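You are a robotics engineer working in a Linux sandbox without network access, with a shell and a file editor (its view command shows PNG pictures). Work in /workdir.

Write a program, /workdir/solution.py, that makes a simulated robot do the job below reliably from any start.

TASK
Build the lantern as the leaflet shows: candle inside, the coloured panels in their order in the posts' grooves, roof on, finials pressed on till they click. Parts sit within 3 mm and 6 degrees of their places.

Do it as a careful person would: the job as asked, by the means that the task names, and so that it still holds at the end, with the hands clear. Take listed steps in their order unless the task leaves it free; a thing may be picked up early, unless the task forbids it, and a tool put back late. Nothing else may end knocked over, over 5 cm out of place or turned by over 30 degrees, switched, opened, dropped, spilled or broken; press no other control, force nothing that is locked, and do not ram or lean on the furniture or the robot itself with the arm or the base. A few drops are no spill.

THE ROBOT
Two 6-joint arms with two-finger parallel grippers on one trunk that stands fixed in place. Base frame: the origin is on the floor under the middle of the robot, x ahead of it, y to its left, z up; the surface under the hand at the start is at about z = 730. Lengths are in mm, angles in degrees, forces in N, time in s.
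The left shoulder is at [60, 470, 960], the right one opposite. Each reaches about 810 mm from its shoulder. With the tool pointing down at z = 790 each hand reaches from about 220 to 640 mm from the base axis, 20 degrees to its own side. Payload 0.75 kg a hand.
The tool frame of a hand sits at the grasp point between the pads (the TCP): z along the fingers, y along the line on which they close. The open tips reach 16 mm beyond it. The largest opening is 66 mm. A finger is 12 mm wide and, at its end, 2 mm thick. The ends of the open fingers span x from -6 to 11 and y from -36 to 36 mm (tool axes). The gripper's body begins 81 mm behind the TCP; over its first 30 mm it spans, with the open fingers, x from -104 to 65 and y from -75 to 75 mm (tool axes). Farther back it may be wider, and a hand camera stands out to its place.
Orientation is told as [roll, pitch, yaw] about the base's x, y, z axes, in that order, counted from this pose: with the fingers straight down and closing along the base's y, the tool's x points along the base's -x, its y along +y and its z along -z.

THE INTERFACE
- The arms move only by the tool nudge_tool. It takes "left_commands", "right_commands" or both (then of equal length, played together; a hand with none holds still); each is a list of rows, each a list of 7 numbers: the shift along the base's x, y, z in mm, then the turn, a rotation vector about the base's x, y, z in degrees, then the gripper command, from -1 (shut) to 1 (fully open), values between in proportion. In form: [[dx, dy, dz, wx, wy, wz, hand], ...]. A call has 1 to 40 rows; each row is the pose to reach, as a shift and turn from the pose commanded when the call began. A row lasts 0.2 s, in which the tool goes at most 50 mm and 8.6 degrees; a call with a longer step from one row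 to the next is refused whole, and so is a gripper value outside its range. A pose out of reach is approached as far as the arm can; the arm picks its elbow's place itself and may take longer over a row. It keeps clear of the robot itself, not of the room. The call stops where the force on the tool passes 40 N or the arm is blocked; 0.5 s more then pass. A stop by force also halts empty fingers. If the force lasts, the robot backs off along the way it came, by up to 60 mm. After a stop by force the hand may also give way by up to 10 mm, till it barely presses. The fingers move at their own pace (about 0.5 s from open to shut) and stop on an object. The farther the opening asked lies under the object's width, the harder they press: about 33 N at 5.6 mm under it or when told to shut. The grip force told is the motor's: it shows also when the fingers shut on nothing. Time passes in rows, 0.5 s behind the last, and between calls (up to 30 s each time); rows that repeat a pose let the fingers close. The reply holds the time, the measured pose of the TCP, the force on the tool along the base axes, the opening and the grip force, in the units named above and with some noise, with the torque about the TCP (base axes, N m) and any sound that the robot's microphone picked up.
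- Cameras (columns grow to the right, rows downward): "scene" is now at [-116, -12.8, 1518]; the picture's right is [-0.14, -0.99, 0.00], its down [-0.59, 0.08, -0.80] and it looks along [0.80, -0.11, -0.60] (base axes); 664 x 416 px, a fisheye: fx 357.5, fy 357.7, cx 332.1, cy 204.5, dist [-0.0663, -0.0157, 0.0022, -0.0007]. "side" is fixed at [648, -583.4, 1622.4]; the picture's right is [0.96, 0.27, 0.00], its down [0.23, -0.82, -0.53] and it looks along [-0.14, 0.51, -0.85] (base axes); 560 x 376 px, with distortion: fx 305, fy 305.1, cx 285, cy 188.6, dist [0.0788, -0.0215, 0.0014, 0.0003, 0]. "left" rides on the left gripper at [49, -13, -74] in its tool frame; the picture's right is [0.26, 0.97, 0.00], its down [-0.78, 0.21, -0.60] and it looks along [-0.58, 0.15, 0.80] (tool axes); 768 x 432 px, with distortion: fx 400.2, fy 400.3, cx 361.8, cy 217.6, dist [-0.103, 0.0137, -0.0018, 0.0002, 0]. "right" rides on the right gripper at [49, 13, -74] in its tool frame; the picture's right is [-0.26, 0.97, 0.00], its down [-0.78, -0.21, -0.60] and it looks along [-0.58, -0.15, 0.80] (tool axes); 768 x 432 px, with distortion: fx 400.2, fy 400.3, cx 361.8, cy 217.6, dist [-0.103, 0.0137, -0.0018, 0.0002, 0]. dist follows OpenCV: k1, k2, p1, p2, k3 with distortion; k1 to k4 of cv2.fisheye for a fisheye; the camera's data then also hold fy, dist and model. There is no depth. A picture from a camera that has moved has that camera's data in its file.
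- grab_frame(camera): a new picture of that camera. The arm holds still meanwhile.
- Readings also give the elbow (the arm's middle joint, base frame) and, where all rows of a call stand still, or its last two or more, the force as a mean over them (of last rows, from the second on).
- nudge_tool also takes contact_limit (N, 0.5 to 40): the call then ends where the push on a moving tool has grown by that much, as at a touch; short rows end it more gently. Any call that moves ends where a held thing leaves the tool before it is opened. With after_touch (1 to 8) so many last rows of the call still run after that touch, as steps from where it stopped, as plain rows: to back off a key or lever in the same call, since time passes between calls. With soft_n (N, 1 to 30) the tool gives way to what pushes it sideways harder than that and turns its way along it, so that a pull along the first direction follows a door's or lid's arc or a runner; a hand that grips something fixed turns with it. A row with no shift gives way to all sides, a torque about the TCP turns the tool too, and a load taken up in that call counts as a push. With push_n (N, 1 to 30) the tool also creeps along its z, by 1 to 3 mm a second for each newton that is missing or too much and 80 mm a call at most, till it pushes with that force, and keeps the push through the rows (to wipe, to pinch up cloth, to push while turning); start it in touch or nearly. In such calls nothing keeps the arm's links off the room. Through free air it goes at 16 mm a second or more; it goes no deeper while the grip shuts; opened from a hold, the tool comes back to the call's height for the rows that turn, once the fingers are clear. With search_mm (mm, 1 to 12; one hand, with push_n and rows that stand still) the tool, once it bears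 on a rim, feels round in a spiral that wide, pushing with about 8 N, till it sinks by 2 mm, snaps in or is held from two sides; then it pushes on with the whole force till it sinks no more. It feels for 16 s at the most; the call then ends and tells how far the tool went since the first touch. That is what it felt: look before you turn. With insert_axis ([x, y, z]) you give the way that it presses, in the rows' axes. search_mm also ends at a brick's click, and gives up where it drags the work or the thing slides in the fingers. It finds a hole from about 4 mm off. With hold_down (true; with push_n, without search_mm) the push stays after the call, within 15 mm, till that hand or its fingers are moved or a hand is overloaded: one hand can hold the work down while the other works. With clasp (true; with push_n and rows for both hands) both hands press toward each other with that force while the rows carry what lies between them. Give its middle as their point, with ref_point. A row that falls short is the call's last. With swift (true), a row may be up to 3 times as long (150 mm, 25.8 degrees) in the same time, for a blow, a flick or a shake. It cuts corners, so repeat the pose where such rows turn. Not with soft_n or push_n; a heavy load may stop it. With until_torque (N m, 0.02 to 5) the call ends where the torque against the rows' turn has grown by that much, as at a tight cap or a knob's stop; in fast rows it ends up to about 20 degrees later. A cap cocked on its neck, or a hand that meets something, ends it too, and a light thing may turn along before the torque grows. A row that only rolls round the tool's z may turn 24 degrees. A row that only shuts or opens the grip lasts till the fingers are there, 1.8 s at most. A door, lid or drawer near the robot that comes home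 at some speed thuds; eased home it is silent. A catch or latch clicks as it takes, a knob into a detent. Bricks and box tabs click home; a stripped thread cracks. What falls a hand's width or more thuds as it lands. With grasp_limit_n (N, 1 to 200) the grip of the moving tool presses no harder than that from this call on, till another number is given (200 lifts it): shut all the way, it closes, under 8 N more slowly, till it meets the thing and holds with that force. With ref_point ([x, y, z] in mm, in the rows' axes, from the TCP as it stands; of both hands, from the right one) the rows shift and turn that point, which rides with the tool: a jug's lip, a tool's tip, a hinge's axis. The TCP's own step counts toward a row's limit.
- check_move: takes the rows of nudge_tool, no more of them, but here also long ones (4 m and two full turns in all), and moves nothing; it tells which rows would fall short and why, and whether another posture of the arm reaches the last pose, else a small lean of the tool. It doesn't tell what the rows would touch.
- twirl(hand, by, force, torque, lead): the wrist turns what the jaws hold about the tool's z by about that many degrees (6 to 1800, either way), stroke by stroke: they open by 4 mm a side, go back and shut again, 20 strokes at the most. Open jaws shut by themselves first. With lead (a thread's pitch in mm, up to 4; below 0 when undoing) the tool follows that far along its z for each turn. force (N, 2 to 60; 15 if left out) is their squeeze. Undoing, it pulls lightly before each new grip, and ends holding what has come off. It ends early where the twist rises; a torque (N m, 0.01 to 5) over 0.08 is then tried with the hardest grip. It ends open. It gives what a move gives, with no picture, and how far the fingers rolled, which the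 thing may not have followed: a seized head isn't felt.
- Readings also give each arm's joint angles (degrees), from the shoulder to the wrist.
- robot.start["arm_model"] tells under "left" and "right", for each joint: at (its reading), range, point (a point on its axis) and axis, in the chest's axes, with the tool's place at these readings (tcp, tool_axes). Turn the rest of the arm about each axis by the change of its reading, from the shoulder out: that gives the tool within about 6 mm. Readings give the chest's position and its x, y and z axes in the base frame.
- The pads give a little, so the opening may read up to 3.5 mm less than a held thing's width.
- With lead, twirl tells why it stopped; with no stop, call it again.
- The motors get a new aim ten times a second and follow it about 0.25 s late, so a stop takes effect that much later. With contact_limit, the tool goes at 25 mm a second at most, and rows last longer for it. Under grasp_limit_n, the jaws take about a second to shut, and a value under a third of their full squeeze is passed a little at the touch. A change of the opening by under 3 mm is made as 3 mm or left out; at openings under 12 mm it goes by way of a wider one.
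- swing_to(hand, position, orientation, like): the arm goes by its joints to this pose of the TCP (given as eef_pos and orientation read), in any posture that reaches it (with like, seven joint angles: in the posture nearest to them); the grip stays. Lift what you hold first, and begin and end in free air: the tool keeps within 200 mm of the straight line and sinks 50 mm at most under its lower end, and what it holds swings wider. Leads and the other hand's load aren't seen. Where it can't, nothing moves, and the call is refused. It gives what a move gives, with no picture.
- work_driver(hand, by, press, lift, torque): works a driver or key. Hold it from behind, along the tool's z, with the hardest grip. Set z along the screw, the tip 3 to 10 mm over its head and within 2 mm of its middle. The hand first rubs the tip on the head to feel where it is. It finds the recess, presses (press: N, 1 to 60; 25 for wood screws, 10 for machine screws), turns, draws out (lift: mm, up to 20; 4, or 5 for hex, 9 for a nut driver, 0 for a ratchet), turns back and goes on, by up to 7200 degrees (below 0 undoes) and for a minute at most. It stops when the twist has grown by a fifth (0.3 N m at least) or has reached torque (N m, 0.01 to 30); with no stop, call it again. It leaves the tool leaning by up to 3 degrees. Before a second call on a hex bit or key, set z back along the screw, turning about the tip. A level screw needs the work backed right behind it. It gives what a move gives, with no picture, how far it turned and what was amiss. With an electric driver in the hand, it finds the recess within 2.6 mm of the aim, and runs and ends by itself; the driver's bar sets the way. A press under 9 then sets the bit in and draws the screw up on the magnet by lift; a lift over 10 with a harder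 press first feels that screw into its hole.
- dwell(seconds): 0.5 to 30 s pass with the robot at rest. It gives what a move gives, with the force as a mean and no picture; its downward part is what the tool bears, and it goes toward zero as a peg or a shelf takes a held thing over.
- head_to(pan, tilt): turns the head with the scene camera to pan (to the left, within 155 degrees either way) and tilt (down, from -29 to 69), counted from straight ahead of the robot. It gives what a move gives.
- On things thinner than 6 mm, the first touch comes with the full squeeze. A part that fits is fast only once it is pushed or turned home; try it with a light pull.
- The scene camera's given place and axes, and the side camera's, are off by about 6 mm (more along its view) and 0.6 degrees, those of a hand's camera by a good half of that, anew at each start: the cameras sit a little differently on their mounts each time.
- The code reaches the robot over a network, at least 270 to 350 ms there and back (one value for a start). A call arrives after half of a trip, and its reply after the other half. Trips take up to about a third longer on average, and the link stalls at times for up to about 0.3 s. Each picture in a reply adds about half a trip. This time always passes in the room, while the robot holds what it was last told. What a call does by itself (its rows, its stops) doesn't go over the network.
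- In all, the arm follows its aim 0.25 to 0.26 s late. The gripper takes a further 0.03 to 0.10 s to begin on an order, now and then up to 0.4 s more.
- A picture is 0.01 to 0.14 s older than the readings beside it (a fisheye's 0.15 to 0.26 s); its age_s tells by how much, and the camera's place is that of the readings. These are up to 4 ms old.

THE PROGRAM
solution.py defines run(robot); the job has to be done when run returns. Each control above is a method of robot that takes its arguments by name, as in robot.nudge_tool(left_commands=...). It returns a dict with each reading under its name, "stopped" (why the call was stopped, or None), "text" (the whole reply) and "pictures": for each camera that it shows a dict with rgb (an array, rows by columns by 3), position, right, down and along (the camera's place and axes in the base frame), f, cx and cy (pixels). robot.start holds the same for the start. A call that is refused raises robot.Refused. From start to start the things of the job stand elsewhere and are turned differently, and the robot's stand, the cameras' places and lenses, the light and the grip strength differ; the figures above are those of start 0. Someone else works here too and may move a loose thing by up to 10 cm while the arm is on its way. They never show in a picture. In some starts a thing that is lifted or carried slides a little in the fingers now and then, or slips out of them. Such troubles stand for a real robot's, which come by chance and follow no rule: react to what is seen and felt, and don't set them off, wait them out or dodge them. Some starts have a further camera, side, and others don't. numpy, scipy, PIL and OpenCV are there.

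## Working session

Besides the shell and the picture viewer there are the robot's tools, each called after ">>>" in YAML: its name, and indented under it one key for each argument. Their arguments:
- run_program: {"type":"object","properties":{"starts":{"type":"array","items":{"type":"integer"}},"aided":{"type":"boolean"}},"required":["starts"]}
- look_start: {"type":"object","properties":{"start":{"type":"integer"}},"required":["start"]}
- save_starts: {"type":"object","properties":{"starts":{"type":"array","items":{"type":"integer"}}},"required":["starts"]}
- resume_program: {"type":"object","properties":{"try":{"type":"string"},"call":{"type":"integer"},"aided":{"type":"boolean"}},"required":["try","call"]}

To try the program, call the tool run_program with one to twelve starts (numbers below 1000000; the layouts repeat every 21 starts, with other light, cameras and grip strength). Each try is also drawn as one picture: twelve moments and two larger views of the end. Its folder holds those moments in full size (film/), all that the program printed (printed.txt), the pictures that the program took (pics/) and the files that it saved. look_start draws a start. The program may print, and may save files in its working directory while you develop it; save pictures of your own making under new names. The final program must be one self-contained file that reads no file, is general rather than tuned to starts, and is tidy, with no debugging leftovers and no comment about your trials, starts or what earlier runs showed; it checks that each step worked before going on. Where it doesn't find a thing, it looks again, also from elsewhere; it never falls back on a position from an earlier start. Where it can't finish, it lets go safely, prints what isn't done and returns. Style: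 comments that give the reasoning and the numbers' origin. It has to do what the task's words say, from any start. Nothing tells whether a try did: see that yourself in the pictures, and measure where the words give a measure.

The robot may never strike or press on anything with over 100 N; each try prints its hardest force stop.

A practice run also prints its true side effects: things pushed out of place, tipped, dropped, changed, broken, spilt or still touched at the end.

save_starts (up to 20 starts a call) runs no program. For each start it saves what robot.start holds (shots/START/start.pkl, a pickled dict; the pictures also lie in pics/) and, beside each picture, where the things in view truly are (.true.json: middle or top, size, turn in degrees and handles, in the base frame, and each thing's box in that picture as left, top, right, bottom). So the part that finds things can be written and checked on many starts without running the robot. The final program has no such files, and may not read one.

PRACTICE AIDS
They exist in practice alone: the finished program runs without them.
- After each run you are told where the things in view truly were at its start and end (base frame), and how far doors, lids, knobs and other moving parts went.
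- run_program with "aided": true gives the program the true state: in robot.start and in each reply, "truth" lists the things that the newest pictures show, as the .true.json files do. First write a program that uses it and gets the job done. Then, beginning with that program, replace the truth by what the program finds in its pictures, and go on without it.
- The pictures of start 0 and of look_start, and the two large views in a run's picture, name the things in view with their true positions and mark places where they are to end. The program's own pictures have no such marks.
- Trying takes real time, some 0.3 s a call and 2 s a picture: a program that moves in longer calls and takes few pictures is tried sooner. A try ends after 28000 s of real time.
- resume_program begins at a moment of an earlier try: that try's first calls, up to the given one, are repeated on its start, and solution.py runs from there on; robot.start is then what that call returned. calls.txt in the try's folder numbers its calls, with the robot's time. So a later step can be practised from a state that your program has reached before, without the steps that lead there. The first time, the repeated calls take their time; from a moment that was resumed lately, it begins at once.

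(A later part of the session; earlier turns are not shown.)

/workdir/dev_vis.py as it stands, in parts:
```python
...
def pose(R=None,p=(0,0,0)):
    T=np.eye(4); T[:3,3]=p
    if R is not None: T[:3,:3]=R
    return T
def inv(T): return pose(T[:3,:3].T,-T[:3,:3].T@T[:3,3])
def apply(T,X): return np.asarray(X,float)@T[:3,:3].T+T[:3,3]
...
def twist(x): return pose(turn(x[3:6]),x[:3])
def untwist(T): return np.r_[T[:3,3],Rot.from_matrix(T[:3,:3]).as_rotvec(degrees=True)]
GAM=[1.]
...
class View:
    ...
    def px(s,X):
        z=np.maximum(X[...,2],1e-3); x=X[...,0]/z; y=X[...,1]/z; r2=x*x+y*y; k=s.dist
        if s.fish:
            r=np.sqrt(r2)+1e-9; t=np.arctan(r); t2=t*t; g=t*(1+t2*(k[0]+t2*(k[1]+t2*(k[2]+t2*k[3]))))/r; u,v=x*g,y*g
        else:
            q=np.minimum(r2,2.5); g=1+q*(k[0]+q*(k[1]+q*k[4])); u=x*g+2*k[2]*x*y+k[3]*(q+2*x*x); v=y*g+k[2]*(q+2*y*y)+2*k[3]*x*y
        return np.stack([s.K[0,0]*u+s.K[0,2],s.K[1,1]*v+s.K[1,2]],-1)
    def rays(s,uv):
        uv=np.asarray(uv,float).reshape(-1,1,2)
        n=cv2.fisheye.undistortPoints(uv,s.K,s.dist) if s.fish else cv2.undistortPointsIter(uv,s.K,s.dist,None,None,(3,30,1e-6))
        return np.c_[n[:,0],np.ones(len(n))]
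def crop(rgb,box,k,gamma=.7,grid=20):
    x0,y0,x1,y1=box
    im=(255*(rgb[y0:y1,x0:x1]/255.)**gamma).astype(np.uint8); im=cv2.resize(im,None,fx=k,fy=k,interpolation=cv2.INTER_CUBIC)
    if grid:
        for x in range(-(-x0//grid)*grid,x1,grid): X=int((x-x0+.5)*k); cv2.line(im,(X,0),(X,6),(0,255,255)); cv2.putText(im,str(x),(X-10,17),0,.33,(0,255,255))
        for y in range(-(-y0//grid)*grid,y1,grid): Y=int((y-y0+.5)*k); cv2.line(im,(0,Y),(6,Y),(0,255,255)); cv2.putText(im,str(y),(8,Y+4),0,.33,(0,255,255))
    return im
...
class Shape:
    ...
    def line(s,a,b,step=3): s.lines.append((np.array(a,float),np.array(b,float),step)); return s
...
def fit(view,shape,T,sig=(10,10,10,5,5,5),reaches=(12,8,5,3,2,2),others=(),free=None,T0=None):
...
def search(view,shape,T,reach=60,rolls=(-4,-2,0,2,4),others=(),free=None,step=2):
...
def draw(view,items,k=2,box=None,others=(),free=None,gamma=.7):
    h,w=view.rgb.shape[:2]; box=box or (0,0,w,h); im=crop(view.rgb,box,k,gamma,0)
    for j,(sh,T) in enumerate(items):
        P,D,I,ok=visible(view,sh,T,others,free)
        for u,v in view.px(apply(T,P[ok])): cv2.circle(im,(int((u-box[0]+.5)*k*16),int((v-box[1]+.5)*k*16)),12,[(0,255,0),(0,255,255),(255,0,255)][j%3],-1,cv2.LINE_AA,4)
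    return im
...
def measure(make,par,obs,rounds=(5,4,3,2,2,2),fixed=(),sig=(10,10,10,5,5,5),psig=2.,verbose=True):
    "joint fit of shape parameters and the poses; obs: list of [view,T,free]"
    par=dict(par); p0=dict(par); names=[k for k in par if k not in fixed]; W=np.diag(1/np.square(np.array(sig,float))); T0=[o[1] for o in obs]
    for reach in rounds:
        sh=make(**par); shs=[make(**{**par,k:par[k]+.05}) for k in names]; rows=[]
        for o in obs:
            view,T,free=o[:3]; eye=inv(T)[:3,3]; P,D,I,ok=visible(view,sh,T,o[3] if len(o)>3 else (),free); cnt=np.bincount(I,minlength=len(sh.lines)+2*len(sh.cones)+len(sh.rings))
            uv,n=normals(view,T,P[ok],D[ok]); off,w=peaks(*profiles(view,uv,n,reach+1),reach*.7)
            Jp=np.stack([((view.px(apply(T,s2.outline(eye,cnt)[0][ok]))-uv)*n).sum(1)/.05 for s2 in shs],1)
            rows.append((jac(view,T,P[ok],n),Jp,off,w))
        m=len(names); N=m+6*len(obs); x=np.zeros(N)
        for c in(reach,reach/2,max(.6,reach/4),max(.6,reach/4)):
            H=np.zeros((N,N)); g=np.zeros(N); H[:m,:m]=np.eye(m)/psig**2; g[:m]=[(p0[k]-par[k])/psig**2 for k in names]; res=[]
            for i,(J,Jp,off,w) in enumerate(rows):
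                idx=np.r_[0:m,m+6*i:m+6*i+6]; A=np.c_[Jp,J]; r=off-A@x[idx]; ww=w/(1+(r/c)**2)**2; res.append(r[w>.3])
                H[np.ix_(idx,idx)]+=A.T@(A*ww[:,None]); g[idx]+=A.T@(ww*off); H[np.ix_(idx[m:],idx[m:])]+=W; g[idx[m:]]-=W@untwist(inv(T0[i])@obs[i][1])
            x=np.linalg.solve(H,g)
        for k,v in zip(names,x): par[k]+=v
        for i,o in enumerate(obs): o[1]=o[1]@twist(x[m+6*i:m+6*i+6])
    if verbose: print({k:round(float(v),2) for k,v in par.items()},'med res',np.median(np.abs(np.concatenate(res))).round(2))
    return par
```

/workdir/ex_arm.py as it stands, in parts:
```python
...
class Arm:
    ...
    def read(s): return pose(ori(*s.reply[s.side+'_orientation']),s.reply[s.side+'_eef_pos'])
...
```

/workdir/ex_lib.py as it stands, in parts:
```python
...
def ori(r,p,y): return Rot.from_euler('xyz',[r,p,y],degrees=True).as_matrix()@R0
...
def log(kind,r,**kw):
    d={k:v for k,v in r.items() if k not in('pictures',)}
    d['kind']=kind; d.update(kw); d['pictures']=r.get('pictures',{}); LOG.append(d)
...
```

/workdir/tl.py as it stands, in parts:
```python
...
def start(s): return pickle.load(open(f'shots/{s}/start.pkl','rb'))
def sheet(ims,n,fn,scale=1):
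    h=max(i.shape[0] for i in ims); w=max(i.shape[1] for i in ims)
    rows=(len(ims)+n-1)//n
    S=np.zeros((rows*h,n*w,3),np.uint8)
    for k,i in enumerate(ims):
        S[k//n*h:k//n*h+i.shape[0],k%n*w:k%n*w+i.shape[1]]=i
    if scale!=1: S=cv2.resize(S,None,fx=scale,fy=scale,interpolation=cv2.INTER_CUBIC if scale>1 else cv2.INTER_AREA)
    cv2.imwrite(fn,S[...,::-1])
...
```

View /workdir/start0/pics/000_scene.png

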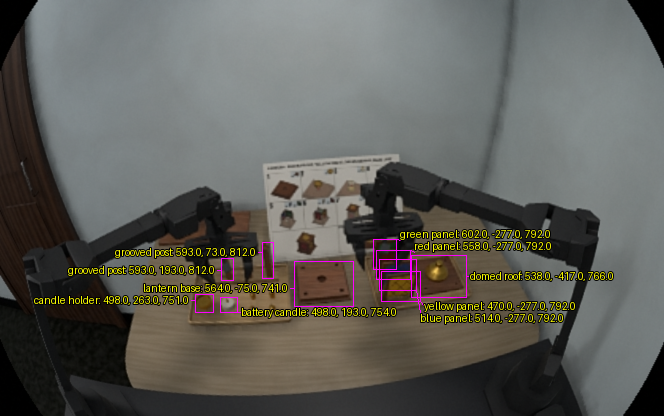

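```bash
cd /workdir && cat m_base.py m_parts.py m_err3.py m_err4.py; ls v runs runs/005_start21 | head -80
```

```text
from tl import *
from dev_vis import *
np.set_printoptions(suppress=True,linewidth=200,precision=2)
def base(A=74,a=68,h=8,c=51,s=5.5,r=14):
    S=Shape().prism(square(A),0,h,5).prism(square(a),h,22,4).ring(r,22)
    for x in(-c,c):
        for y in(-c,c): S.loop(square(s,x,y),22,2)
    return S
if __name__=='__main__':
    L=pickle.load(open(f'runs/005_start21/log.pkl','rb'))
    P=[list(l['pictures'].values())[0] for l in L if l['kind']=='pic']
    v=View(P[27]); B=pose(None,(564,-75,730))
    from scipy.optimize import least_squares
    px=np.array([(158,101),(590,72),(259,308),(499,290),(206,129.5),(238,126.5),(246,151.5),(215,154),(272,286.5),(296,295),(466,271.5),(483,280.5),(589,22),(596,31),(573,51)])
    def f(x):
        a,c,s,h=x[6:]
        X=[(-a,-a,22),(-a,a,22),(a,-a,22),(a,a,22),(-c-s,-c-s,22),(-c-s,-c+s,22),(-c+s,-c+s,22),(-c+s,-c-s,22),(c-s,-c-s,22),(c+s,-c+s,22),(c-s,c-s,22),(c+s,c+s,22),(-74,74,0),(-74,74,h),(-a,a,h)]
        return (v.px(apply(inv(v.T)@B@twist(x),X))-px).ravel()
    r=least_squares(f,[0]*6+[68,51,5.5,8]); print(r.x,r.fun.std())
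    par=dict(A=74,a=r.x[6],h=r.x[9],c=r.x[7],s=r.x[8],r=14)
    obs=[]
    for k in range(26,31):
        v=View(P[k]); free=dark_free(v); sc,T=search(v,base(**par),inv(v.T)@B@twist(r.x),40,free=free); T,q,H=fit(v,base(**par),T,free=free); obs.append([v,T,free]); print(k,sc,q,untwist(inv(B)@v.T@T))
    par=measure(base,par,obs,fixed=['A'])
    sheet([draw(o[0],[(base(**par),o[1])],1,free=o[2]) for o in obs[:4]],2,'v/a.png')
from tl import *
from dev_vis import *
np.set_printoptions(suppress=True,linewidth=200,precision=1)
def add_post(S,x,y,yaw,z0,z1,h,gw,gd,pr,pt,pl,ptop):
    R=turn([0,0,yaw])[:2,:2]; f=lambda poly:[tuple(R@p+[x,y]) for p in poly]; g=gw; d=h-gd
    S.prism(f([(-h,-h),(h,-h),(h,-g),(d,-g),(d,g),(h,g),(h,h),(g,h),(g,d),(-g,d),(-g,h),(-h,h)]),z0,z1,3,solid=False)
    for r in(rect(-h,d,-h,d),rect(-h,h,-h,-g),rect(-h,-g,-h,h),rect(g,h,g,h)): S.solid(f(r),z0,z1)
    S.turned([(pr,z1),(pr,ptop-pl),(pt,ptop)],x,y,rings=(0,2),step=1.5)
def left(z0=751,z1=865,h=9,gw=3.2,gd=5,pr=3,pt=1.5,pl=5,ptop=886,
         fr=7.5,fh=11,fn=7,fb=9,fbz=17,fr2=6.5,fz2=21.5,fr3=2.2,fz3=26,ft=1,ftop=31,
         cr=19,ch=17,k0=2.8,k1=4.2,k1z=23,k2=.8,ctop=36,
         hr=24,hi=21,hz=17,htop=31,hf=13,hfl=22,hx=550,hy=255,px=593):
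    S=Shape()
    for y,yaw in((253,-90),(193,0),(133,0),(73,-90)): add_post(S,px,y,yaw,z0,z1,h,gw,gd,pr,pt,pl,ptop)
    for x in(473,525):
        for y in(123,68): S.turned([(r,z+736) for r,z in[(fr,0),(fr,fh),(fn,fh+.5),(fb,fbz),(fr2,fz2),(fr3,fz3),(ft,ftop)]],x,y,rings=(0,3,6),step=1.5)
    S.turned([(cr,736),(cr,736+ch)],498,193).turned([(k0,736+ch),(k1,736+k1z),(k2,736+ctop)],498,193,rings=(0,))
    S.turned([(hf,736),(hf,736+hz)],hx,hy,rings=(0,)).turned([(hr,736+hz),(hr,736+htop)],hx,hy).ring(hi,736+htop,hx,hy)
    return S
if __name__=='__main__':
    import inspect
    par={k:v.default for k,v in inspect.signature(left).parameters.items()}
    L=pickle.load(open(f'runs/005_start21/log.pkl','rb'))
    P=[list(l['pictures'].values())[0] for l in L if l['kind']=='pic']
    obs=[]; sh=left(**par); O=pose(None,(550,160,780))
    for k in range(12,26):
        v=View(P[k]); free=dark_free(v); E=O@twist([7,-3,-6,1,0,-3])@inv(O); sc,T=search(v,sh,inv(v.T)@E,40,free=free)
        sh0=sh; T,q,H=fit(v,sh,T,free=free,sig=(200,200,200,5,5,5)); print(k,round(sc,2),round(q,2),untwist(inv(O)@v.T@T@O))
        if q>.5: obs.append([v,T,free])
    par=measure(left,par,obs,fixed=['hfl','px'],sig=(200,200,200,5,5,5),rounds=(5,4,3,3,2,2,2))
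    pickle.dump((par,[(o[0].pic,o[1]) for o in obs]),open('left.pkl','wb'))
    sheet([draw(o[0],[(left(**par),o[1])],1.6,box=(150,0,650,432),free=o[2])[::-1,::-1] for o in (obs[2],obs[5])],2,'v/a.png')
from tl import *
from dev_vis import *
from kin import *
from m_base import base
import dev_vis,sys
np.set_printoptions(suppress=True,linewidth=200,precision=2)
dev_vis.GAM[0]=2.2
par={'A': 74.0, 'a': 68, 'h': 8.5, 'c': 50.8, 's': 5.4, 'r': 14}
sh=base(**par); out=[]; obs=[]
for s in [20,7]:
    L=pickle.load(open(f'runs/006_start{s}/log.pkl','rb')); E={}
    for l in [l for l in L if l['kind']=='pic' and l['side']!='scene' and l['right_opening']>60]:
        t=[t for t in l['truth'] if t['name']=='lantern base']
        if not t: continue
        t=t[0]; B=pose(turn([0,0,(t['yaw']+45)%90-45]),(*t['centre'][:2],730))
        side=l['side']; v=View(l['pictures'][side]); free=dark_free(v); tcp=np.array(l[side+'_eef_pos']); O=pose(None,tcp)
        C=O@E.get(side,np.eye(4))@inv(O)@v.T
        sc,T=search(v,sh,inv(C)@B,70,rolls=(-6,-3,0,3,6),free=free); T,q,H=fit(v,sh,T,free=free,reaches=(16,12,8,5,3,2,2),sig=(20,20,20,10,10,10))
        C=B@inv(T); e=inv(O)@C@inv(v.T)@O
        if q>.75: E[side]=e; out.append(dict(s=s,side=side,l={k:x for k,x in l.items() if k!='pictures'},Cr=v.T,C=C,T=T,H=H,q=q,B=B)); obs.append([v,T,free])
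        else: print('bad',s,side,q)
pickle.dump(out,open('err.pkl','wb'))
for g in(1.,2.2):
    dev_vis.GAM[0]=g
    for lo,hi in((0,200),(200,400)):
        o=[[View(v.pic),T,f] for v,T,f in obs if lo<np.linalg.norm(T[:3,3])<hi][::2]; print(g,lo,len(o),end=' '); measure(base,par,o,rounds=(2,2,2),fixed=['A'])
from tl import *
from dev_vis import *
from kin import *
from scipy.optimize import least_squares
np.set_printoptions(suppress=True,linewidth=200,precision=2)
D0=pickle.load(open('err.pkl','rb'))
for s in (20,7):
  for side in ('right','left'):
    D=[d for d in D0 if d['s']==s and d['side']==side]
    for d in D:
        l=d['l']; p=np.array(l[side+'_eef_pos']); R=ori(*l[side+'_orientation']); d['q']=ik(p,R,side); d['M']=inv(pose(R,p))@d['Cr']; d['Jz']=jacobian(d['q'],side)[2]/10
    def model(x,use,d):
        p2,R2=fk(d['q']+x[:6]*use[0]+use[4]*x[18:24]*d['Jz'],side)
        return pose(turn(x[6:9]*use[1])@R2,p2+x[9:12]*use[2])@d['M']@twist(x[12:18]*use[3])
    for use in ([0,1,1,1,0],[1,0,0,1,0],[1,0,0,1,1],[1,1,1,1,1]):
        def res(x):
            o=[]
            for d in D:
                O=pose(None,d['l'][side+'_eef_pos']); o.append(untwist(inv(O)@d['C']@inv(model(x,use,d))@O))
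            return np.array(o)
        f=lambda x:np.r_[(res(x)*[1,1,1,3,3,3]).ravel()*2,x/np.r_[[3]*6,[4]*3,[8]*3,3,3,3,.4,.4,.4,[1]*6]]
        r=least_squares(f,np.zeros(24)); print(s,side,len(D),use,'rms',res(r.x).std(0))
        if use[4]: print('      ',r.x[:6],r.x[6:9],r.x[9:12],r.x[12:18],r.x[18:])
    if side=='right': print('local',res(r.x)[:10].std(0))
runs:
003_start0
004_start1
004_start14
004_start20
004_start21
004_start42
004_start7
005_start21
006_start20
006_start7
007_start20
007_start7

runs/005_start21:
calls.txt
film
film.png
log.pkl
pics
printed.txt
solution.py

v:
a.png
b.png
scenes.png
```

```bash
cd /workdir && cat > q.py <<'E'
from tl import *
L=pickle.load(open('runs/005_start21/log.pkl','rb'))
P=[l for l in L if l['kind']=='pic']
g=lambda k:(255*(list(P[k]['pictures'].values())[0]['rgb'][::-1,::-1]/255.)**.7).astype(np.uint8)
sheet([g(k) for k in (31,33,35,36,37,38)],2,'v/a.png')
sheet([g(k) for k in (0,2,5,14,17,22)],2,'v/b.png')
for k in range(39): l=P[k]; s=l['side']; print(k,s,l[s+'_eef_pos'],l[s+'_orientation'],l[s+'_opening'])
E
python3 q.py
```

```text
0 left [260.2, 330.0, 868.5] [-0.8, 14.0, -0.1] 66.0
1 left [259.6, 330.0, 867.4] [-0.7, 14.2, -0.1] 49.9
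2 left [259.3, 330.2, 867.1] [-0.7, 14.2, -0.1] 33.0
3 left [259.2, 330.3, 866.5] [-0.6, 14.4, -0.1] 16.1
4 left [259.5, 330.8, 866.4] [-0.9, 14.5, -0.2] 0.0
5 left [259.1, 330.8, 866.1] [-0.7, 14.5, 0.0] 65.6
6 right [249.3, -300.0, 869.3] [0.9, 14.0, 0.0] 66.0
7 right [248.9, -300.3, 868.9] [0.9, 14.0, -0.1] 49.9
8 right [248.8, -300.7, 868.7] [0.8, 14.1, -0.1] 33.0
9 right [248.5, -300.9, 867.9] [0.7, 14.2, -0.1] 16.9
10 right [248.4, -300.7, 867.8] [0.9, 14.3, 0.1] 0.0
11 right [248.4, -300.6, 867.3] [0.8, 14.5, 0.0] 66.0
12 left [425.6, 267.5, 803.8] [-0.4, -24.6, 0.7] 65.6
13 left [426.4, 196.6, 793.8] [-0.8, -30.0, 0.0] 65.6
14 left [422.4, 99.3, 792.1] [-0.4, -30.3, -0.1] 65.6
15 left [430.2, 234.2, 796.2] [0.6, 1.2, -0.2] 65.6
16 left [438.1, 98.6, 801.8] [-0.4, -4.8, 0.0] 65.6
17 left [513.9, 226.9, 815.1] [0.7, -33.5, -0.5] 65.6
18 left [514.2, 226.8, 881.7] [1.1, -33.6, -1.5] 65.6
19 left [546.6, 197.0, 906.4] [-0.4, -35.1, -0.1] 65.6
20 left [547.3, 137.8, 905.3] [0.0, -34.8, -20.2] 65.6
21 left [556.6, 132.9, 929.6] [-0.7, -20.1, -30.1] 65.6
22 left [557.3, 198.3, 931.7] [0.0, -10.2, 29.2] 65.6
23 left [587.5, 252.9, 930.9] [-1.4, -9.7, -59.9] 65.6
24 left [586.0, 299.2, 881.2] [-3.8, -19.3, -78.9] 65.6
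25 left [588.4, 299.4, 836.0] [-1.3, -20.3, -80.0] 65.6
26 right [444.0, -75.9, 805.8] [0.4, -24.9, 10.3] 66.0
27 right [494.7, -78.7, 800.7] [0.4, -15.2, 10.3] 66.0
28 right [534.7, -102.0, 810.7] [0.7, -14.6, 30.0] 66.0
29 right [556.0, -102.6, 829.7] [1.4, -19.7, 59.5] 66.0
30 right [400.9, -102.7, 886.6] [-0.8, 0.5, 0.1] 66.0
31 right [397.4, -276.2, 896.3] [-0.3, 0.9, 0.0] 66.0
32 right [400.6, -277.6, 838.6] [0.7, -25.2, -0.6] 66.0
33 right [396.7, -416.3, 830.3] [0.4, -24.2, 0.6] 66.0
34 right [435.3, -417.4, 798.0] [1.2, -29.8, -1.0] 66.0
35 right [436.5, -416.9, 798.7] [0.8, -30.1, 0.1] 66.0
36 right [433.1, -418.1, 864.3] [0.6, -28.6, 0.4] 66.0
37 right [455.9, -380.5, 845.7] [2.0, -30.4, 78.9] 66.0
38 right [437.0, -292.8, 836.9] [2.7, -29.7, 79.5] 66.0
```

View /workdir/v/a.png

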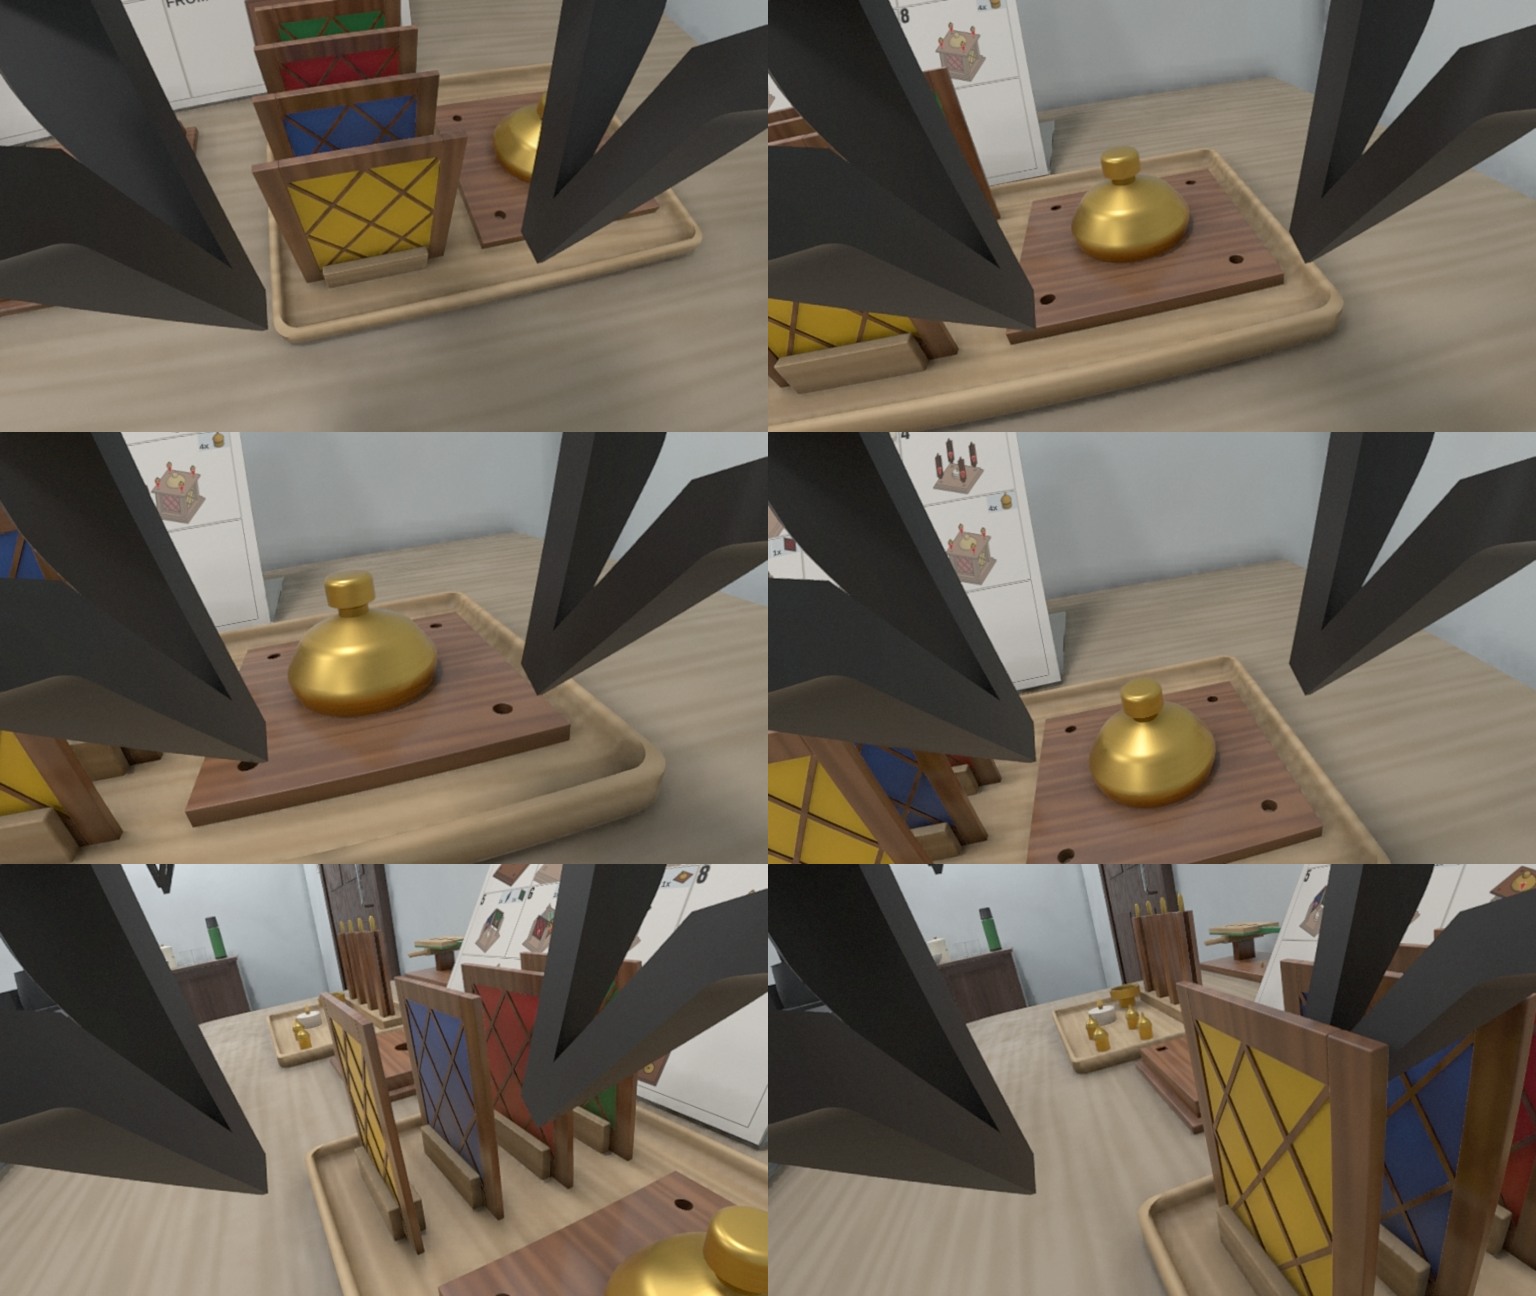

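View /workdir/v/b.png

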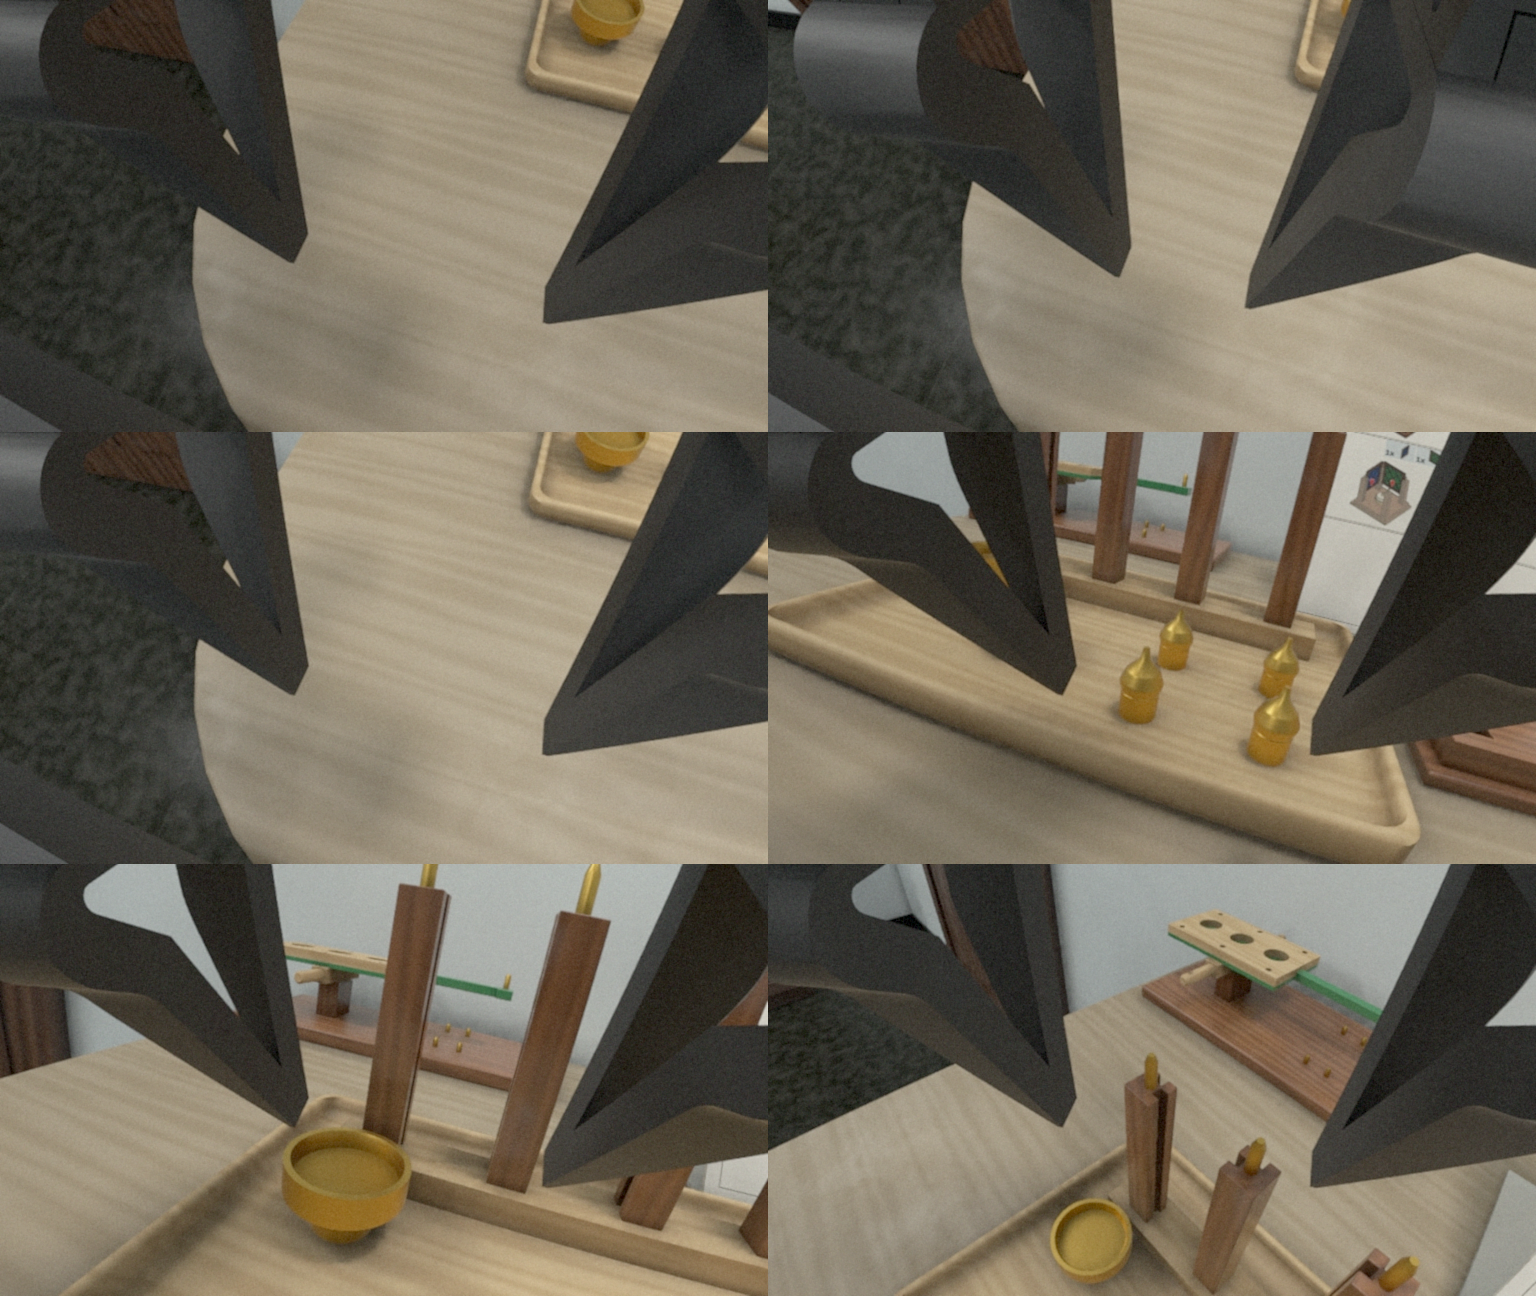

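```bash
cd /workdir && cat > q.py <<'E'
from tl import *
from dev_vis import *
L=pickle.load(open('runs/005_start21/log.pkl','rb'))
P=[l for l in L if l['kind']=='pic']
g=lambda k:crop(list(P[k]['pictures'].values())[0]['rgb'],(0,0,768,432),1.25,.5,40)
sheet([g(k) for k in (6,8,9,10)],2,'v/a.png')
E
python3 q.py
```

```text
(no output)
```

View /workdir/v/a.png

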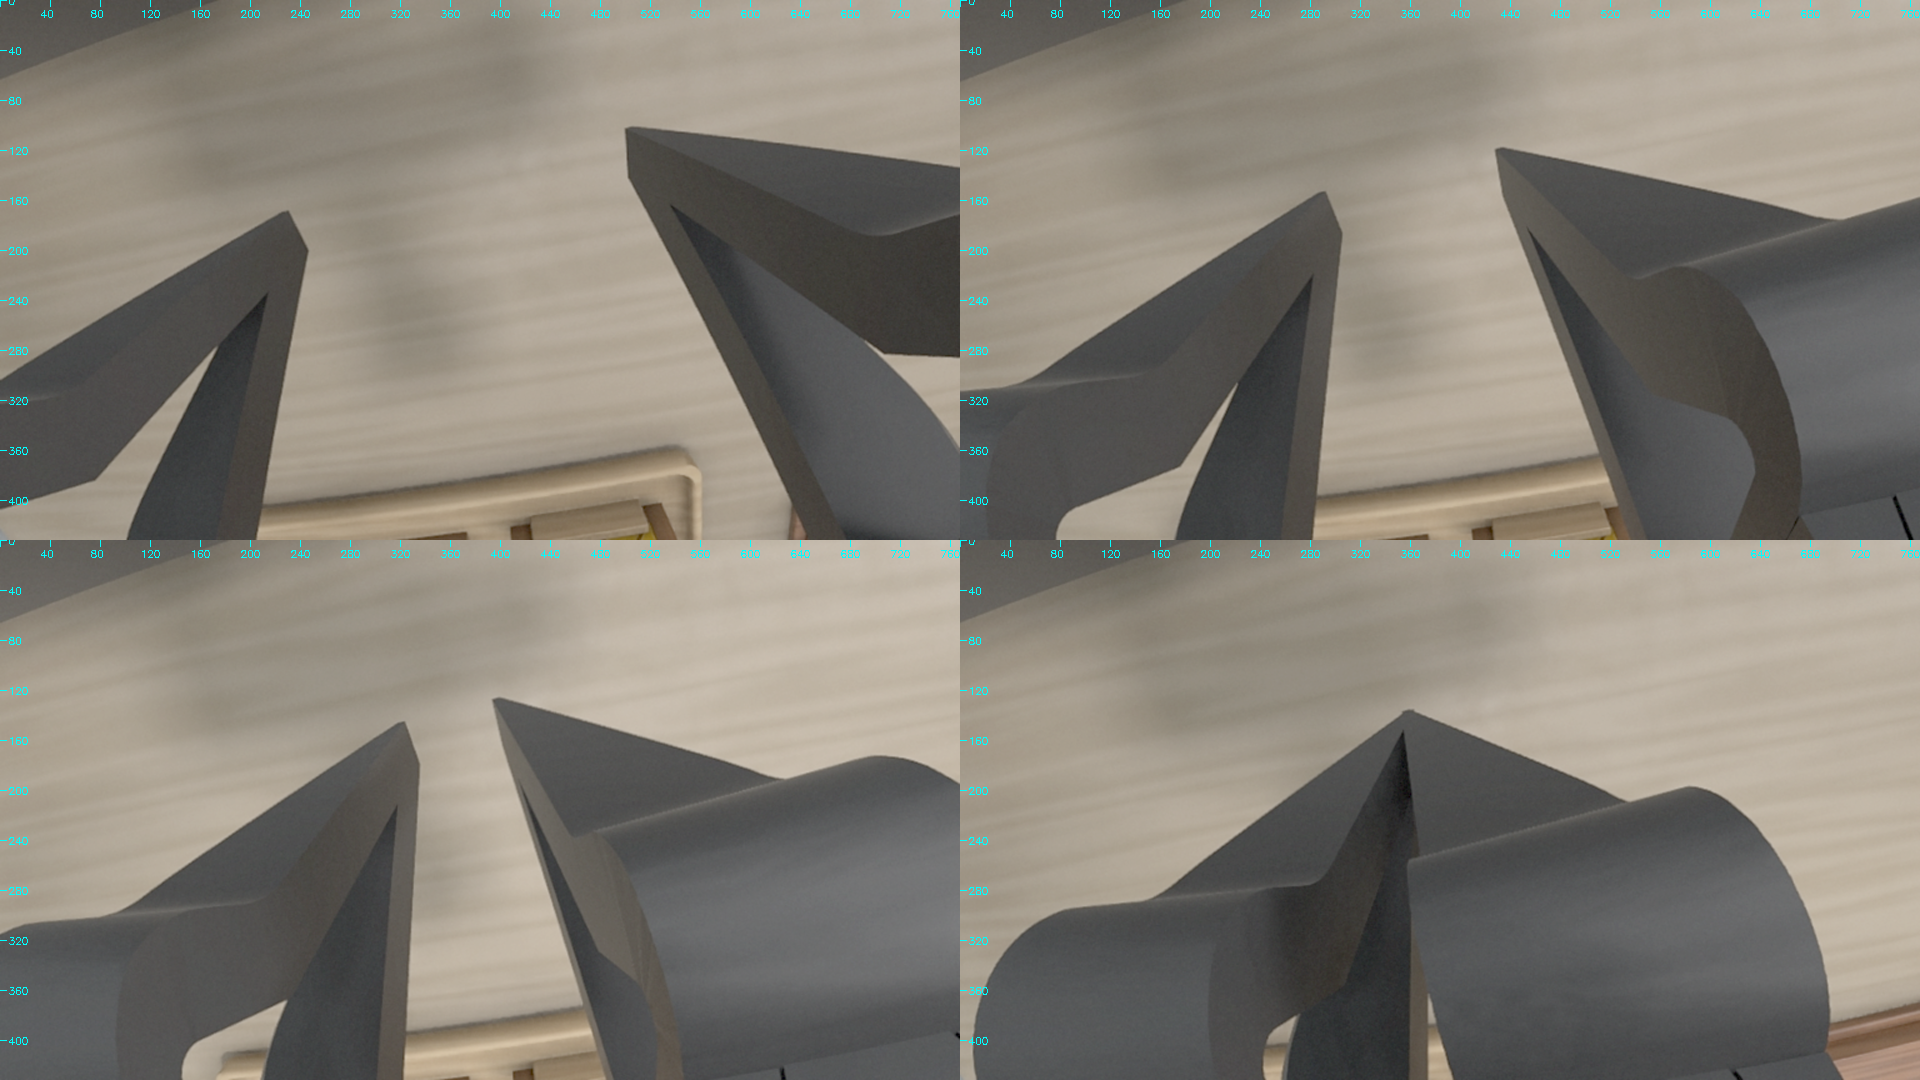

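```bash
cd /workdir && cat > m_fing.py <<'E'
from tl import *
from dev_vis import *
from ex_lib import ori
import dev_vis
from scipy.optimize import least_squares
np.set_printoptions(suppress=True,linewidth=200,precision=2)
dev_vis.GAM[0]=2.2
L=pickle.load(open('runs/005_start21/log.pkl','rb'))
P=[l for l in L if l['kind']=='pic']
def tool(l,s): return pose(ori(*l[s+'_orientation']),l[s+'_eef_pos'])
V={k:View(P[k]['pictures'][P[k]['side']]) for k in range(12)}
M=inv(tool(P[6],'right'))@V[6].T; print(M)
def fingers(o,x0=6,x1=-6,zt=16,a=-8,t=1,bx=12,by=22,dy=0,ax=0,az=5,wx=-7):
    S=Shape()
    for s in(1,-1):
        y=s*(o/2+dy)
        S.line((x0,y,zt),(x1,y,zt),1).line((x1,y,zt),(x1+a*.9,y,zt-36),1.5).line((x0,y+s*t,zt),(bx,y+s*(t+by),zt-25),1.5)
    return S
pts={6:[(500,102),(502,141),(536,163),(768,134),(654,432),(231,168),(246,199),(214,233),(0,305),(206,432)],
     8:[(428,119),(434,155),(454,181),(685,175),(538,432),(293,153),(306,187),(282,219),(55,306),(281,432)]}
def f(x):
    T=inv(M@twist(np.r_[x[:3],0,0,0])); r=[]
    for k,p in pts.items():
        o=P[k]['right_opening']
        for s,q in((1,p[:5]),(-1,p[5:])):
            y=s*o/2; px=lambda X:V[k].px(apply(T,X))
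            r+=list(px([6,y,16])-q[0])+list(px([x[3],y,x[4]])-q[1])+list(px([x[5],y,x[6]])-q[2])
            for A,B,u in(([6,y+s,16],[x[7],y+s*x[8],-9],q[3]),([x[3],y,x[4]],[x[9],y,-24],q[4])):
                a,b=V[k].rays([u])[0],np.cross(apply(T,A),apply(T,B)); r.append(400*a@b/np.linalg.norm(b))
    return np.array(r)
r=least_squares(f,[0,0,0,-6,16,0,0,12,20,-14]); print(r.x,r.fun.std(),r.fun)
E
python3 m_fing.py
```

```text
[[ -0.26  -0.78  -0.58  49.62]
 [  0.97  -0.21  -0.15  12.05]
 [  0.    -0.6    0.8  -73.19]
 [  0.     0.     0.     1.  ]]
[-0.55  2.15  5.98 -3.69 16.04  2.58 -5.85 11.71  9.87 -9.06] 5.046674694067226 [  5.4   -0.53   5.8   -1.3    4.91  -1.04   2.08  -1.25   2.4   -0.41   3.5   -0.05  -0.36   0.68  -0.12 -11.34   4.84  -0.64   5.21   0.1   -1.48   0.19  -0.2  -20.61   2.79  -1.25   3.16  -2.04
   5.09  -1.54   1.95   6.46]
```

```bash
cd /workdir && cat >> m_fing.py <<'E'
print('---')
def f(x):
    T=inv(M@twist(np.r_[0,0,0,0,0,0])); r=[]
    for k,p in pts.items():
        o=P[k]['right_opening']
        for s,q,z in((1,p[:5],x[:17]),(-1,p[5:],x[17:])):
            Y=np.array([0,s*o/2,0]); px=lambda X:V[k].px(apply(T,X+Y))
            r+=list(px(z[0:3])-q[0])+list(px(z[3:6])-q[1])+list(px(z[6:9])-q[2])
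            for A,B,u in((z[0:3],np.r_[z[9:11],-9],q[3]),(z[3:6],np.r_[z[11:13],-24],q[4])):
                a,b=V[k].rays([u])[0],np.cross(apply(T,A+Y),apply(T,B+Y)); r.append(400*a@b/np.linalg.norm(b))
    return np.array(r)
x0=np.array([6,0,16,-6,0,16,0,0,0,12,20,-14,0,0,0,0,0.]); x1=x0.copy(); x1[10]*=-1
r=least_squares(f,np.r_[x0,x1]); print(r.x.reshape(2,-1),r.fun.std())
E
python3 m_fing.py | tail -4
```

```text
   5.09  -1.54   1.95   6.46]
---
[[  10.87    0.84   13.05    0.87    0.75   13.56    4.31    2.68   -4.44   15.61   10.03  -10.54    4.12 -178.87   41.16  168.57    4.84]
 [  10.71    0.99   12.99    1.32    1.03   12.32    4.19   -1.45   -4.21   15.38   -8.38  -14.04   -3.93   -3.93  -35.47    0.      0.  ]] 0.33654136018742975
```

```bash
cd /workdir && python3 - <<'E'
import re
s=open('dev_vis.py').read()
s=s.replace("""        sh=make(**par); shs=[make(**{**par,k:par[k]+.05}) for k in names]; rows=[]
        for o in obs:
""","""        rows=[]
        for o in obs:
            ex=o[4] if len(o)>4 else {}
            sh=make(**par,**ex); shs=[make(**{**par,k:par[k]+.05},**ex) for k in names]
""")
open('dev_vis.py','w').write(s)
E
cat > m_fing.py <<'E'
from tl import *
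from dev_vis import *
from ex_lib import ori
import dev_vis
np.set_printoptions(suppress=True,linewidth=200,precision=2)
dev_vis.GAM[0]=2.2
L=pickle.load(open('runs/005_start21/log.pkl','rb'))
P=[l for l in L if l['kind']=='pic']
def tool(l,s): return pose(ori(*l[s+'_orientation']),l[s+'_eef_pos'])
def fingers(o,x0=5,x1=-5,zt=16,a=-10,t=.5,bx=10,by=9.3,dy=0,ay=0):
    S=Shape()
    for s in(1,-1):
        y=s*(o/2+dy)
        S.line((x0,y,zt),(x1,y,zt),1).line((x1,y,zt),(a,y+s*ay,zt-36),1.5).line((x0,y+s*t,zt),(bx,y+s*by,zt-22),1)
    return S
par=dict(x0=5,x1=-5,zt=16,a=-10,t=.5,bx=10,by=9.3,dy=0,ay=0)
src=[(P[k],P[k]['side']) for k in (0,1,2,3,6,7,8,9)]+[(start(s),side) for s in range(40) for side in('left','right')]
obs=[]; out=[]
for l,side in src:
    v=View(l['pictures'][side]); v.pic=None; o=l[side+'_opening']; T0=inv(v.T)@tool(l,side); sh=fingers(o,**par); best=[]
    for dz in(-6,0,6):
        sc,T=search(v,sh,T0@twist([0,0,dz,0,0,0]),50,rolls=(0,)); T=pose(T0[:3,:3],T[:3,3])
        T,q,H=fit(v,sh,T,sig=(8,8,8,.3,.3,.3),reaches=(20,12,8,5,3,2,2),T0=T0); best.append((q,T))
    q,T=max(best,key=lambda b:b[0]); out.append(np.r_[q,untwist(inv(T0)@T)])
    if q>.5 and len(obs)<30: obs.append([v,T,None,(),dict(o=o)])
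out=np.array(out); print(out[:14]); g=out[8:][out[8:,0]>.5]; print(len(g),g.mean(0),g.std(0))
par=measure(fingers,par,obs,fixed=['x0','zt'],sig=(8,8,8,.3,.3,.3))
sheet([draw(o[0],[(fingers(**o[4],**par),o[1])],1) for o in obs[3:12:2]][:4],2,'v/a.png')
E
python3 m_fing.py
```

```text
[[ 0.84 -0.92 -2.68  3.88 -0.02  0.07 -0.1 ]
 [ 0.84 -0.78 -2.55  3.73 -0.1   0.1  -0.06]
 [ 0.77 -0.81 -2.39  3.9   0.03  0.08  0.05]
 [ 0.68 -1.27 -1.94  4.79 -0.09  0.06  0.08]
 [ 0.81  5.9   0.76 -2.46  0.13  0.09 -0.02]
 [ 0.74  5.54  0.87 -1.57  0.12  0.18 -0.07]
 [ 0.84  5.78  0.82 -1.8   0.14  0.06 -0.27]
 [ 0.61  6.85  1.17 -3.64  0.17  0.03 -0.15]
 [ 0.71  0.33  0.76 -0.41 -0.07  0.11 -0.02]
 [ 0.69  3.91 -1.98 -1.78 -0.02  0.06  0.12]
 [ 0.8   1.11 -4.27  0.45 -0.21  0.09  0.21]
 [ 0.71  4.83 -0.59 -3.68 -0.01  0.08  0.08]
 [ 0.83  4.77 -5.24 -0.89 -0.01  0.1  -0.02]
 [ 0.72  4.32  1.09 -1.73 -0.14  0.08  0.29]]
79 [ 0.74  2.56  0.14  1.56 -0.01  0.09  0.01] [0.06 2.74 2.38 3.78 0.13 0.03 0.12]
{'x0': 5.0, 'x1': -5.03, 'zt': 16.0, 'a': -17.18, 't': 2.49, 'bx': 9.7, 'by': 11.27, 'dy': 0.37, 'ay': 3.25} med res 0.08
```

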